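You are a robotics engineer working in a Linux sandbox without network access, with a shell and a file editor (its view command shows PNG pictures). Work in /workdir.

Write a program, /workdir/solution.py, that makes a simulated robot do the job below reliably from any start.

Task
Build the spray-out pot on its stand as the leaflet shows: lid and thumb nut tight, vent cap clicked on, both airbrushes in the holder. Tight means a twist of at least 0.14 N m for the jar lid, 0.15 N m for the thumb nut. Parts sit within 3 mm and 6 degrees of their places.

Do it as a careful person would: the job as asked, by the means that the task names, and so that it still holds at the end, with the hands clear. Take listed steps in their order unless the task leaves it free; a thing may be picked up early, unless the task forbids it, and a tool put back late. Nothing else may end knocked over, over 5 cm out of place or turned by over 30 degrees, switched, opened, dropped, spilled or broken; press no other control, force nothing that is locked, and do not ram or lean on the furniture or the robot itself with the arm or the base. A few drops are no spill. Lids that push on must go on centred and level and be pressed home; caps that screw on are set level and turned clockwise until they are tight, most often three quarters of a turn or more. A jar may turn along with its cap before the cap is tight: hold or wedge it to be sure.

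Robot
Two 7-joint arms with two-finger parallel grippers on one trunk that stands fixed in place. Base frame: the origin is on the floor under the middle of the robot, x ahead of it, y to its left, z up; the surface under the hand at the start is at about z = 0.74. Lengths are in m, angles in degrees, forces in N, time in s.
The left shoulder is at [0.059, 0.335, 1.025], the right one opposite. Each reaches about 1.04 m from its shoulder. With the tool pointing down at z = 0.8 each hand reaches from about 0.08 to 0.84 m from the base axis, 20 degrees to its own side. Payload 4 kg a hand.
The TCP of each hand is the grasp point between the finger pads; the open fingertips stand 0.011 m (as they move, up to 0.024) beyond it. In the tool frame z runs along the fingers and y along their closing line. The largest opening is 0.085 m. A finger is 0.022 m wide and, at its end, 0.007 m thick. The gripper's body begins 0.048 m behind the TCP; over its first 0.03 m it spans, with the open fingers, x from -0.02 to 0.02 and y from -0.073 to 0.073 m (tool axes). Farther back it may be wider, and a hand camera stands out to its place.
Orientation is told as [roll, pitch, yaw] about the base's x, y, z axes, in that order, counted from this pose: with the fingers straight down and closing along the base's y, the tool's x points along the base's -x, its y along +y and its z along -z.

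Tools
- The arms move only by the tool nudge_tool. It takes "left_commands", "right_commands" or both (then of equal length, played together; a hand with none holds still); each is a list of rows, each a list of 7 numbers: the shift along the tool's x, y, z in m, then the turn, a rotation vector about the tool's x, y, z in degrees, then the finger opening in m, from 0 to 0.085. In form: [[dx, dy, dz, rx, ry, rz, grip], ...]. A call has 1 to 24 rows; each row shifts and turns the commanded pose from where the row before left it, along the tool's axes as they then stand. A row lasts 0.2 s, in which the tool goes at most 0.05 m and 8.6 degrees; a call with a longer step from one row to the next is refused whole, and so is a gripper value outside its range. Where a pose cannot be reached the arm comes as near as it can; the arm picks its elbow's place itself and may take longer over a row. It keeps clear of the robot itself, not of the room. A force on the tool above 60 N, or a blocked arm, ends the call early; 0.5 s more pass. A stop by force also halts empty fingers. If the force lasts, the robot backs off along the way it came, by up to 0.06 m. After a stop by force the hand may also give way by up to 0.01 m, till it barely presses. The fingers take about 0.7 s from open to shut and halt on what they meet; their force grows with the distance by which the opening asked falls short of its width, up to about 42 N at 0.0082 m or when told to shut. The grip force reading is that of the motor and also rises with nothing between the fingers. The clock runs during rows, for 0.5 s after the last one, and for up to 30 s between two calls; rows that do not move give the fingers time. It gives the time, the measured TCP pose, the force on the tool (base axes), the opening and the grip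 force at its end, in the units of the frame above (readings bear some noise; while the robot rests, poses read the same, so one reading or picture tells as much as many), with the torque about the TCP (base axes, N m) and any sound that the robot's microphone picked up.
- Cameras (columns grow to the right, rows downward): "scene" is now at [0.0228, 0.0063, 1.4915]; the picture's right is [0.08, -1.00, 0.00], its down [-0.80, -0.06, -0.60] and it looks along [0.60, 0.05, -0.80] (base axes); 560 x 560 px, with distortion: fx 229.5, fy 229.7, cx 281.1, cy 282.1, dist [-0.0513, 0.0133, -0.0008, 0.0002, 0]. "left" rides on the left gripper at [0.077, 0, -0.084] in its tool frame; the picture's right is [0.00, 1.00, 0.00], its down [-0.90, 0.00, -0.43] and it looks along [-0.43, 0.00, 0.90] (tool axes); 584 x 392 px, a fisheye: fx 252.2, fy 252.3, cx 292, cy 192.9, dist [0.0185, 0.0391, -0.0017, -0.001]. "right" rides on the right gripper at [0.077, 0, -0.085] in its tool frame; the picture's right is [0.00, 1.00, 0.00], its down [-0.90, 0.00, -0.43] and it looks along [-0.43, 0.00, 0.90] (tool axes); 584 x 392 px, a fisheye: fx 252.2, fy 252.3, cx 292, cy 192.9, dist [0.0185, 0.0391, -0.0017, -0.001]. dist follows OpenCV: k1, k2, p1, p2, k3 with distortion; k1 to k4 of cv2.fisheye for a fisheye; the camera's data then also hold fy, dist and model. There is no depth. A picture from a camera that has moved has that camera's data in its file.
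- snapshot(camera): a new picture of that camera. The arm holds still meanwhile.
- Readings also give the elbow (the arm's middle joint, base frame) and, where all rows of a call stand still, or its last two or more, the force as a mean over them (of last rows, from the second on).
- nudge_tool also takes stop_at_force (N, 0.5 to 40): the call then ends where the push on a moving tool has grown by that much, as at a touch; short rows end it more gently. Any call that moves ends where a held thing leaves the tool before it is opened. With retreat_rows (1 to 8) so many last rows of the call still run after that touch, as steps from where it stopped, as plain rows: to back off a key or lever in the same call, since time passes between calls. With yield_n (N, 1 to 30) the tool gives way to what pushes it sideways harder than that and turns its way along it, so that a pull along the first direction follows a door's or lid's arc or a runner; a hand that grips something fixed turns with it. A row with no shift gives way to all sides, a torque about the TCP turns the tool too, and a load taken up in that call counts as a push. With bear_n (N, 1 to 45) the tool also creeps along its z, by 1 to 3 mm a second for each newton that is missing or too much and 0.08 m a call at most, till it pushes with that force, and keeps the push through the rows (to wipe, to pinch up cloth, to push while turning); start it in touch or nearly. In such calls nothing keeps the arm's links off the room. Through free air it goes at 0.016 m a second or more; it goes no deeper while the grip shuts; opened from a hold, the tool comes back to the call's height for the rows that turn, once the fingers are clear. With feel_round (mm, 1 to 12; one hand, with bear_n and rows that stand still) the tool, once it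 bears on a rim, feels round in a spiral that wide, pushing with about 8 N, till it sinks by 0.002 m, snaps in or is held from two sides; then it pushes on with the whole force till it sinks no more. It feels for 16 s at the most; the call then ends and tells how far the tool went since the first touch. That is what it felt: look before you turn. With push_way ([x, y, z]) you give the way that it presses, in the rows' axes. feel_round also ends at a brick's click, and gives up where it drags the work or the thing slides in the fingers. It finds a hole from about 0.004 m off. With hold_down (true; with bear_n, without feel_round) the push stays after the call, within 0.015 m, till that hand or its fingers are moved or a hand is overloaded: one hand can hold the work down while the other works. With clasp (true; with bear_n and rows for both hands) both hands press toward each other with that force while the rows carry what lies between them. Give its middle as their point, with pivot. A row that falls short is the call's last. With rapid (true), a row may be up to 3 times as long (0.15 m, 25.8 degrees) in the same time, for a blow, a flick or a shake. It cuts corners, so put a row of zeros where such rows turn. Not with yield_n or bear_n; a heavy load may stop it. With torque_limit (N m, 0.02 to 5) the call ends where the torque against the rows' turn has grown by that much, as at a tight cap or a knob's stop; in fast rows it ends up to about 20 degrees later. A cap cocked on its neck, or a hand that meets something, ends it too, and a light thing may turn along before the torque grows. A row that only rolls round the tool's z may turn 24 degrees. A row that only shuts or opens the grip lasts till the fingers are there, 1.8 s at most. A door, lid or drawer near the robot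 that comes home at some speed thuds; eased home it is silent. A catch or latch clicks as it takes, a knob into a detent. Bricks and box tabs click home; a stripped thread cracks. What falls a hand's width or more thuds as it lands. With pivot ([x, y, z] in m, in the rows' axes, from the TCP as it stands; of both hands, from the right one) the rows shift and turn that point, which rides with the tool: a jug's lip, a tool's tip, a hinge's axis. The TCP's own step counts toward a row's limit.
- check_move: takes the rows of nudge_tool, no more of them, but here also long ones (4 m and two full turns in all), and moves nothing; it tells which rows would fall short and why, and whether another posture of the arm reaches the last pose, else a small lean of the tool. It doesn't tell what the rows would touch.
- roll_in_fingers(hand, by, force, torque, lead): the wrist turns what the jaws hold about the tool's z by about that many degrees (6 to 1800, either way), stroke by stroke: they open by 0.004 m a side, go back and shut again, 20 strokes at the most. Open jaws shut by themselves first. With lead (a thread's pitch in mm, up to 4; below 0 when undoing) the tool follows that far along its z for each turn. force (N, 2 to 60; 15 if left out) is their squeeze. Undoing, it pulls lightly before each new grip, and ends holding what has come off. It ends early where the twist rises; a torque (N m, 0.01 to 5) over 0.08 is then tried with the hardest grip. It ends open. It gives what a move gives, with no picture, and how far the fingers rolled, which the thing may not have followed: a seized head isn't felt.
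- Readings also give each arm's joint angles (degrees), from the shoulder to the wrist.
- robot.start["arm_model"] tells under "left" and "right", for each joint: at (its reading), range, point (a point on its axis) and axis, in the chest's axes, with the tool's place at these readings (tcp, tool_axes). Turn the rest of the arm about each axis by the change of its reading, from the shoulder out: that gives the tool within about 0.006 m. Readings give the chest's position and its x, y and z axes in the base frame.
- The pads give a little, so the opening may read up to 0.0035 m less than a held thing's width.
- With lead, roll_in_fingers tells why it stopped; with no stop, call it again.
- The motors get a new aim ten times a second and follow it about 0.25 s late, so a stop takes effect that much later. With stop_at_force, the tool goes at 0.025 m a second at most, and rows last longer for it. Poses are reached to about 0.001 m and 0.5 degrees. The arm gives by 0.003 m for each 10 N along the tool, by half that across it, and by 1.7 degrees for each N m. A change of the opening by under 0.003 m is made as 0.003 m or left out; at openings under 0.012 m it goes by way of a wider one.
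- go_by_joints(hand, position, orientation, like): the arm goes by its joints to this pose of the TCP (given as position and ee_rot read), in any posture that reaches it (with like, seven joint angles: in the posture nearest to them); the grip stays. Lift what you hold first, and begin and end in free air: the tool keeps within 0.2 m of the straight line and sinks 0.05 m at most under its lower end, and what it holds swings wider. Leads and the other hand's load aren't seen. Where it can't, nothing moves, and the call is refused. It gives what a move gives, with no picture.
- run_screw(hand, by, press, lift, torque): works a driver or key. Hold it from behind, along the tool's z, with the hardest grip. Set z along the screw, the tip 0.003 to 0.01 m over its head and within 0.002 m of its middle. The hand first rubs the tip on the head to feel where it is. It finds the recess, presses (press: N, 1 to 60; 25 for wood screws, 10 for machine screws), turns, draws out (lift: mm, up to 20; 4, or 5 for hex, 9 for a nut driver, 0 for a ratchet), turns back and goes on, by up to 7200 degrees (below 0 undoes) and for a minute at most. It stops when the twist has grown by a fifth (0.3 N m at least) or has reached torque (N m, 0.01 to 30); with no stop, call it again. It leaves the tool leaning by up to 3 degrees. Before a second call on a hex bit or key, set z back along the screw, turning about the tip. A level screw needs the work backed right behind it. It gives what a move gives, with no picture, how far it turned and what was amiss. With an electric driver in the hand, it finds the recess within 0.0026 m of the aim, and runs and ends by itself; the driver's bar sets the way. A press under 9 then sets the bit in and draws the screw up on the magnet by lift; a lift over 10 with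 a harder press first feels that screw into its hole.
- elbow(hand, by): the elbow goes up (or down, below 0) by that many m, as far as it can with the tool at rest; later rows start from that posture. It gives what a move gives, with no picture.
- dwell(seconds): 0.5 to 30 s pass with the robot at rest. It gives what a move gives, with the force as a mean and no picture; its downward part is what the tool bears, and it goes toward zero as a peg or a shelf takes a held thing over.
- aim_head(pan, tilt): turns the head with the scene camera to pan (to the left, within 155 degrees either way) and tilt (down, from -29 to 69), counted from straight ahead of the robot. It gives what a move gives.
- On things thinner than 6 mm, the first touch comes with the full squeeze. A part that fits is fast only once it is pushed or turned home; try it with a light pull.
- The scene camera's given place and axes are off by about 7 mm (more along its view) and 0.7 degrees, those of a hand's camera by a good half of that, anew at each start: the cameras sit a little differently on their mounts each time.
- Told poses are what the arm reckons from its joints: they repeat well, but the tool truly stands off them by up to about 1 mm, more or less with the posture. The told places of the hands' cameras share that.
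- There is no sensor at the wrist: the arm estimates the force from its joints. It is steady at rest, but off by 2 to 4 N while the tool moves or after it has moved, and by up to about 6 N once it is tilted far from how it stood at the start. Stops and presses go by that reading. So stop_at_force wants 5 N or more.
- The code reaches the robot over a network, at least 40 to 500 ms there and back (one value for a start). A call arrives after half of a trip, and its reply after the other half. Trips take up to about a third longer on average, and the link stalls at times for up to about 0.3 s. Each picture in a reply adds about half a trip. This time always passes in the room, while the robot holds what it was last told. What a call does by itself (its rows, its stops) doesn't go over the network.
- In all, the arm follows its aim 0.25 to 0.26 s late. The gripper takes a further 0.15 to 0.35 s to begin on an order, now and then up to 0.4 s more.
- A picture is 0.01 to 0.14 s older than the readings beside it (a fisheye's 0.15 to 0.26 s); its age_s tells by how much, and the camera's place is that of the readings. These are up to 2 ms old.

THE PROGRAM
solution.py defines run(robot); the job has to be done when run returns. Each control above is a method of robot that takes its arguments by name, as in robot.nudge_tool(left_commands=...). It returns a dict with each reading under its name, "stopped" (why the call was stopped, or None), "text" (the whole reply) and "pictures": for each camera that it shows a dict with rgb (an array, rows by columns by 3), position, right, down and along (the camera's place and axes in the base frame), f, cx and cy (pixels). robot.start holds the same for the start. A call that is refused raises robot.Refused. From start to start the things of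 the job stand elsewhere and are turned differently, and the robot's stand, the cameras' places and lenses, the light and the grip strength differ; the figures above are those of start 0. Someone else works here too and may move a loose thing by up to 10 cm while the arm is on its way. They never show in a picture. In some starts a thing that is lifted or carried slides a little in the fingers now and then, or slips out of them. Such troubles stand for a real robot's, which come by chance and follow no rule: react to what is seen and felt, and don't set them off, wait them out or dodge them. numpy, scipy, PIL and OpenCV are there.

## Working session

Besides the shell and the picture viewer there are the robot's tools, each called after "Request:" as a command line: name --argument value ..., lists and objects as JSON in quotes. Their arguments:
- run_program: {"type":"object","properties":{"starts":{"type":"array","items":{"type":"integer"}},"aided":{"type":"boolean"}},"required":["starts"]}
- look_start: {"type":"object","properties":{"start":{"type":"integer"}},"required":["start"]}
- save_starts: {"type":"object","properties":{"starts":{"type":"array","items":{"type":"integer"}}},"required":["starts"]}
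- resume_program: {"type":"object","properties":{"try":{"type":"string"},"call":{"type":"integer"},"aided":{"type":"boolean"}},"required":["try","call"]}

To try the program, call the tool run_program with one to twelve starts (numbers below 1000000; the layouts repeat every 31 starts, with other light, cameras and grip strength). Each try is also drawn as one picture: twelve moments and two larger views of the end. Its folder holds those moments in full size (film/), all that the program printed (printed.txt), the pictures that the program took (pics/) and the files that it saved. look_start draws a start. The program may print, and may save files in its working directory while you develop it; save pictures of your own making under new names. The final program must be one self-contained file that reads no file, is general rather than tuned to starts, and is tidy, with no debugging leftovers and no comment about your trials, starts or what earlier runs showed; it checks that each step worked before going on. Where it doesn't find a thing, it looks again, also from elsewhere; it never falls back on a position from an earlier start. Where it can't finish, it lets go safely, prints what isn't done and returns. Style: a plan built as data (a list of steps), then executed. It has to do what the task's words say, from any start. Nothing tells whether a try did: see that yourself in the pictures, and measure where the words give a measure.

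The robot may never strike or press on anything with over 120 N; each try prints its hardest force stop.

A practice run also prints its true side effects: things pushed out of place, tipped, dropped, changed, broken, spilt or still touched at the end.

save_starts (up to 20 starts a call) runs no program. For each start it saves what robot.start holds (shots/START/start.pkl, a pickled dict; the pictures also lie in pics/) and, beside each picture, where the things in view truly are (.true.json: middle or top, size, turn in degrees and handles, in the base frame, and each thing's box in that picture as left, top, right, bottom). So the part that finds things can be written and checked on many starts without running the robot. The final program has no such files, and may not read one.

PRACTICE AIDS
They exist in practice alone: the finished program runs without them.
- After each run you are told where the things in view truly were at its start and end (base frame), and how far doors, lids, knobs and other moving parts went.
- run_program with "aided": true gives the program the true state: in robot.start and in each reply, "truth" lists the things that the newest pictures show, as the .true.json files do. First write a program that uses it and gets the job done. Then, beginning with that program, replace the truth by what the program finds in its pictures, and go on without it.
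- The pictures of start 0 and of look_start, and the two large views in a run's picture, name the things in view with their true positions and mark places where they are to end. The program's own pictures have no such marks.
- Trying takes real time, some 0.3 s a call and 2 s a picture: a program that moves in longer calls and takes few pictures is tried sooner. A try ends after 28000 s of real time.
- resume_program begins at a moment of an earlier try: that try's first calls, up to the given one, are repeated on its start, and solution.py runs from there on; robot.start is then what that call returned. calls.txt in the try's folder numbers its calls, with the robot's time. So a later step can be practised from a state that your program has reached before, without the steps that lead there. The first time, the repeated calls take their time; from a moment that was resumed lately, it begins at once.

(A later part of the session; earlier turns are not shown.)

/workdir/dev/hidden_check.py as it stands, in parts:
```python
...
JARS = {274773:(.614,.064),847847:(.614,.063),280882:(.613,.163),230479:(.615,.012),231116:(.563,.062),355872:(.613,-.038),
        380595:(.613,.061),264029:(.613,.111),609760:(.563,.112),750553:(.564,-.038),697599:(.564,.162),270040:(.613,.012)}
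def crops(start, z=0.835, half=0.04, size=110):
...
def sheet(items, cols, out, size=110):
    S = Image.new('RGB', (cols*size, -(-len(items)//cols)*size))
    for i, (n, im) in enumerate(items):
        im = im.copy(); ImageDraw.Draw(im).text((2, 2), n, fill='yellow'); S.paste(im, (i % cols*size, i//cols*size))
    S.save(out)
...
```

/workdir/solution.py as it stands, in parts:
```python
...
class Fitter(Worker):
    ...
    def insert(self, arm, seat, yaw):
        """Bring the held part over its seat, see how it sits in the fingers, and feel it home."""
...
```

View /workdir/dev/hidden_697599.png

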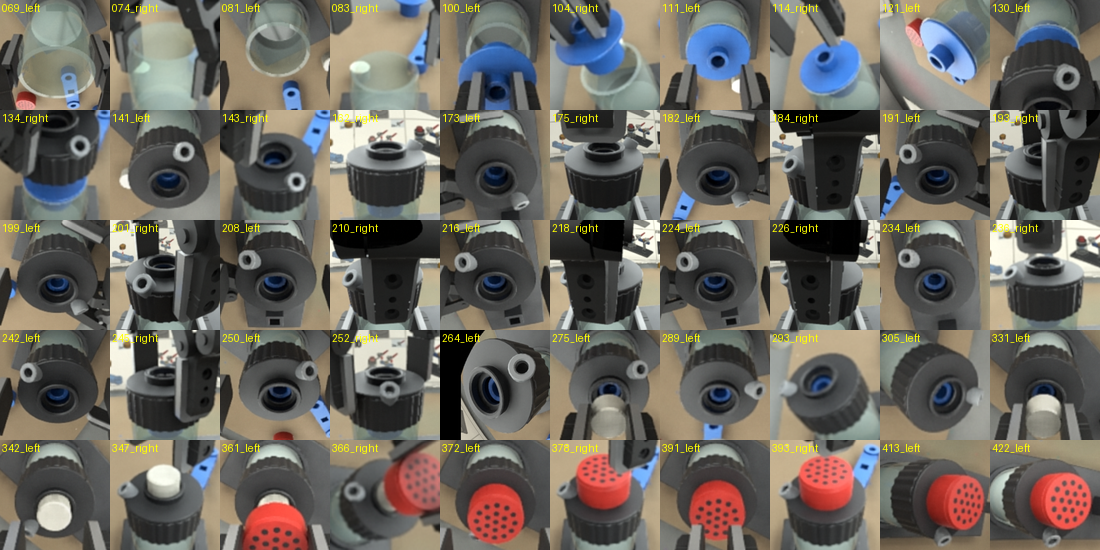

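```bash
cd /workdir && cat > dev/hidden_all.py <<'EOF'
import sys; sys.path.insert(0, 'dev')
from hidden_check import *
items = []
for s in JARS:
    L = list(crops(s))
    A = [np.asarray(im).astype(int) for _, im, _ in L]
    red = [((a[...,0] > 1.7*a[...,1]) & (a[...,0] > 100))[25:85, 25:85].mean() for a in A]
    dark = [(a.max(2) < 85)[25:85, 25:85].mean() for a in A]
    blue = [((a[...,2] > 1.5*a[...,0]) & (a[...,2] > 100))[25:85, 25:85].mean() for a in A]
    g = [i for i in range(len(L)) if blue[i] > 0.4 and dark[i] < 0.2][-3:]
    first_red = next(i for i in range(g[-1] + 6, len(L)) if red[i] > 0.4)
    pick = (g + g[-1:]*3)[:3] + list(range(first_red - 5, first_red + 1)) + [len(L) - 1]
    items += [((str(s) + ' ' if k == 0 else '') + L[i][0][:5], L[i][1]) for k, i in enumerate(pick)]
sheet(items, 10, 'dev/hidden_all.png')
EOF
python3 dev/hidden_all.py; grep -n -i -E "#|trial|debug|earlier run|practice" solution.py | cut -c1-150 | head -40
```

```text
22:# ---------------------------------------------------------------- poses
100:# ---------------------------------------------------------------- shapes (given in mm)
220:# ---------------------------------------------------------------- the kit
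221:# A part's origin is the middle of its foot and z is up as it is fitted. An airbrush's origin is
222:# where its stem meets its body, with x along the handle. The board's origin is on its top, under
223:# the stand; x runs towards the leaflet.
268:# Small features that tell how an otherwise round shape is turned: the feature, the axis, the angles to try.
270:# Shapes whose foot is told from their top by its dark hollow: the radii (mm) of the foot's middle and of
271:# the face around it, and the percentile of the brightness by which the two are compared.
406:# ---------------------------------------------------------------- the hand, in its tool frame
450:# ---------------------------------------------------------------- pictures
699:# ---------------------------------------------------------------- finding things
992:# ---------------------------------------------------------------- the arms
1244:# ---------------------------------------------------------------- grasps and viewpoints
1278:# ---------------------------------------------------------------- moving, looking, picking up
1700:# ---------------------------------------------------------------- fitting the parts
1704:# How far a held part may be off, in mm along and degrees about the tool's axes: as grasped, slid, slid far.
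1987:# ---------------------------------------------------------------- the plan
```

View /workdir/dev/hidden_all.png

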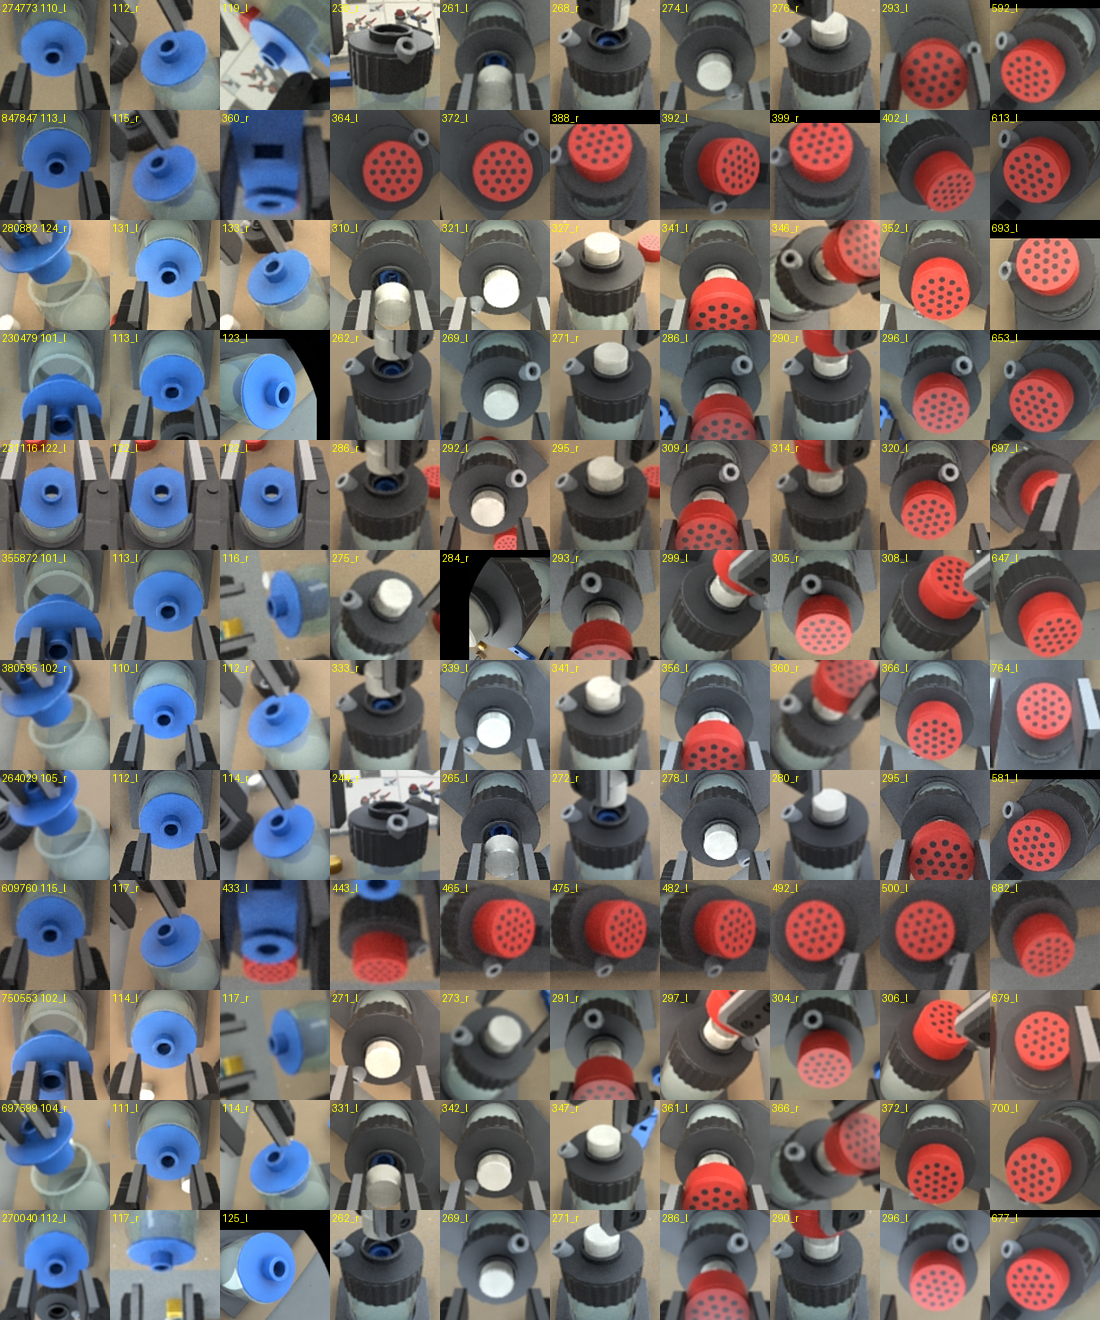

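```bash
cd /workdir && python3 - <<'EOF'
import sys; sys.path.insert(0, 'dev')
from hidden_check import *
items = []
for s, lo, hi in ((847847, 235, 320), (609760, 290, 390)):
    L = [(f'{s} {n[:5]}', im) for n, im, _ in crops(s) if lo < int(n[:3]) < hi][:10]
    items += L + [('', Image.new('RGB', (110, 110)))] * (10 - len(L))
sheet(items, 10, 'dev/hidden_two.png')
EOF
cmp solution.py runs/048_start270040/solution.py && echo "solution.py is the file that was tried"
```

```text
solution.py is the file that was tried
```

View /workdir/dev/hidden_two.png

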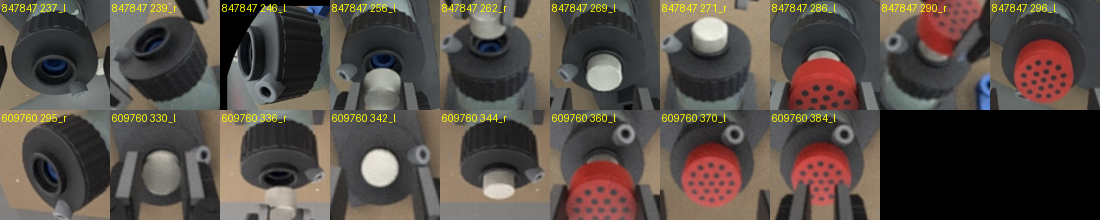

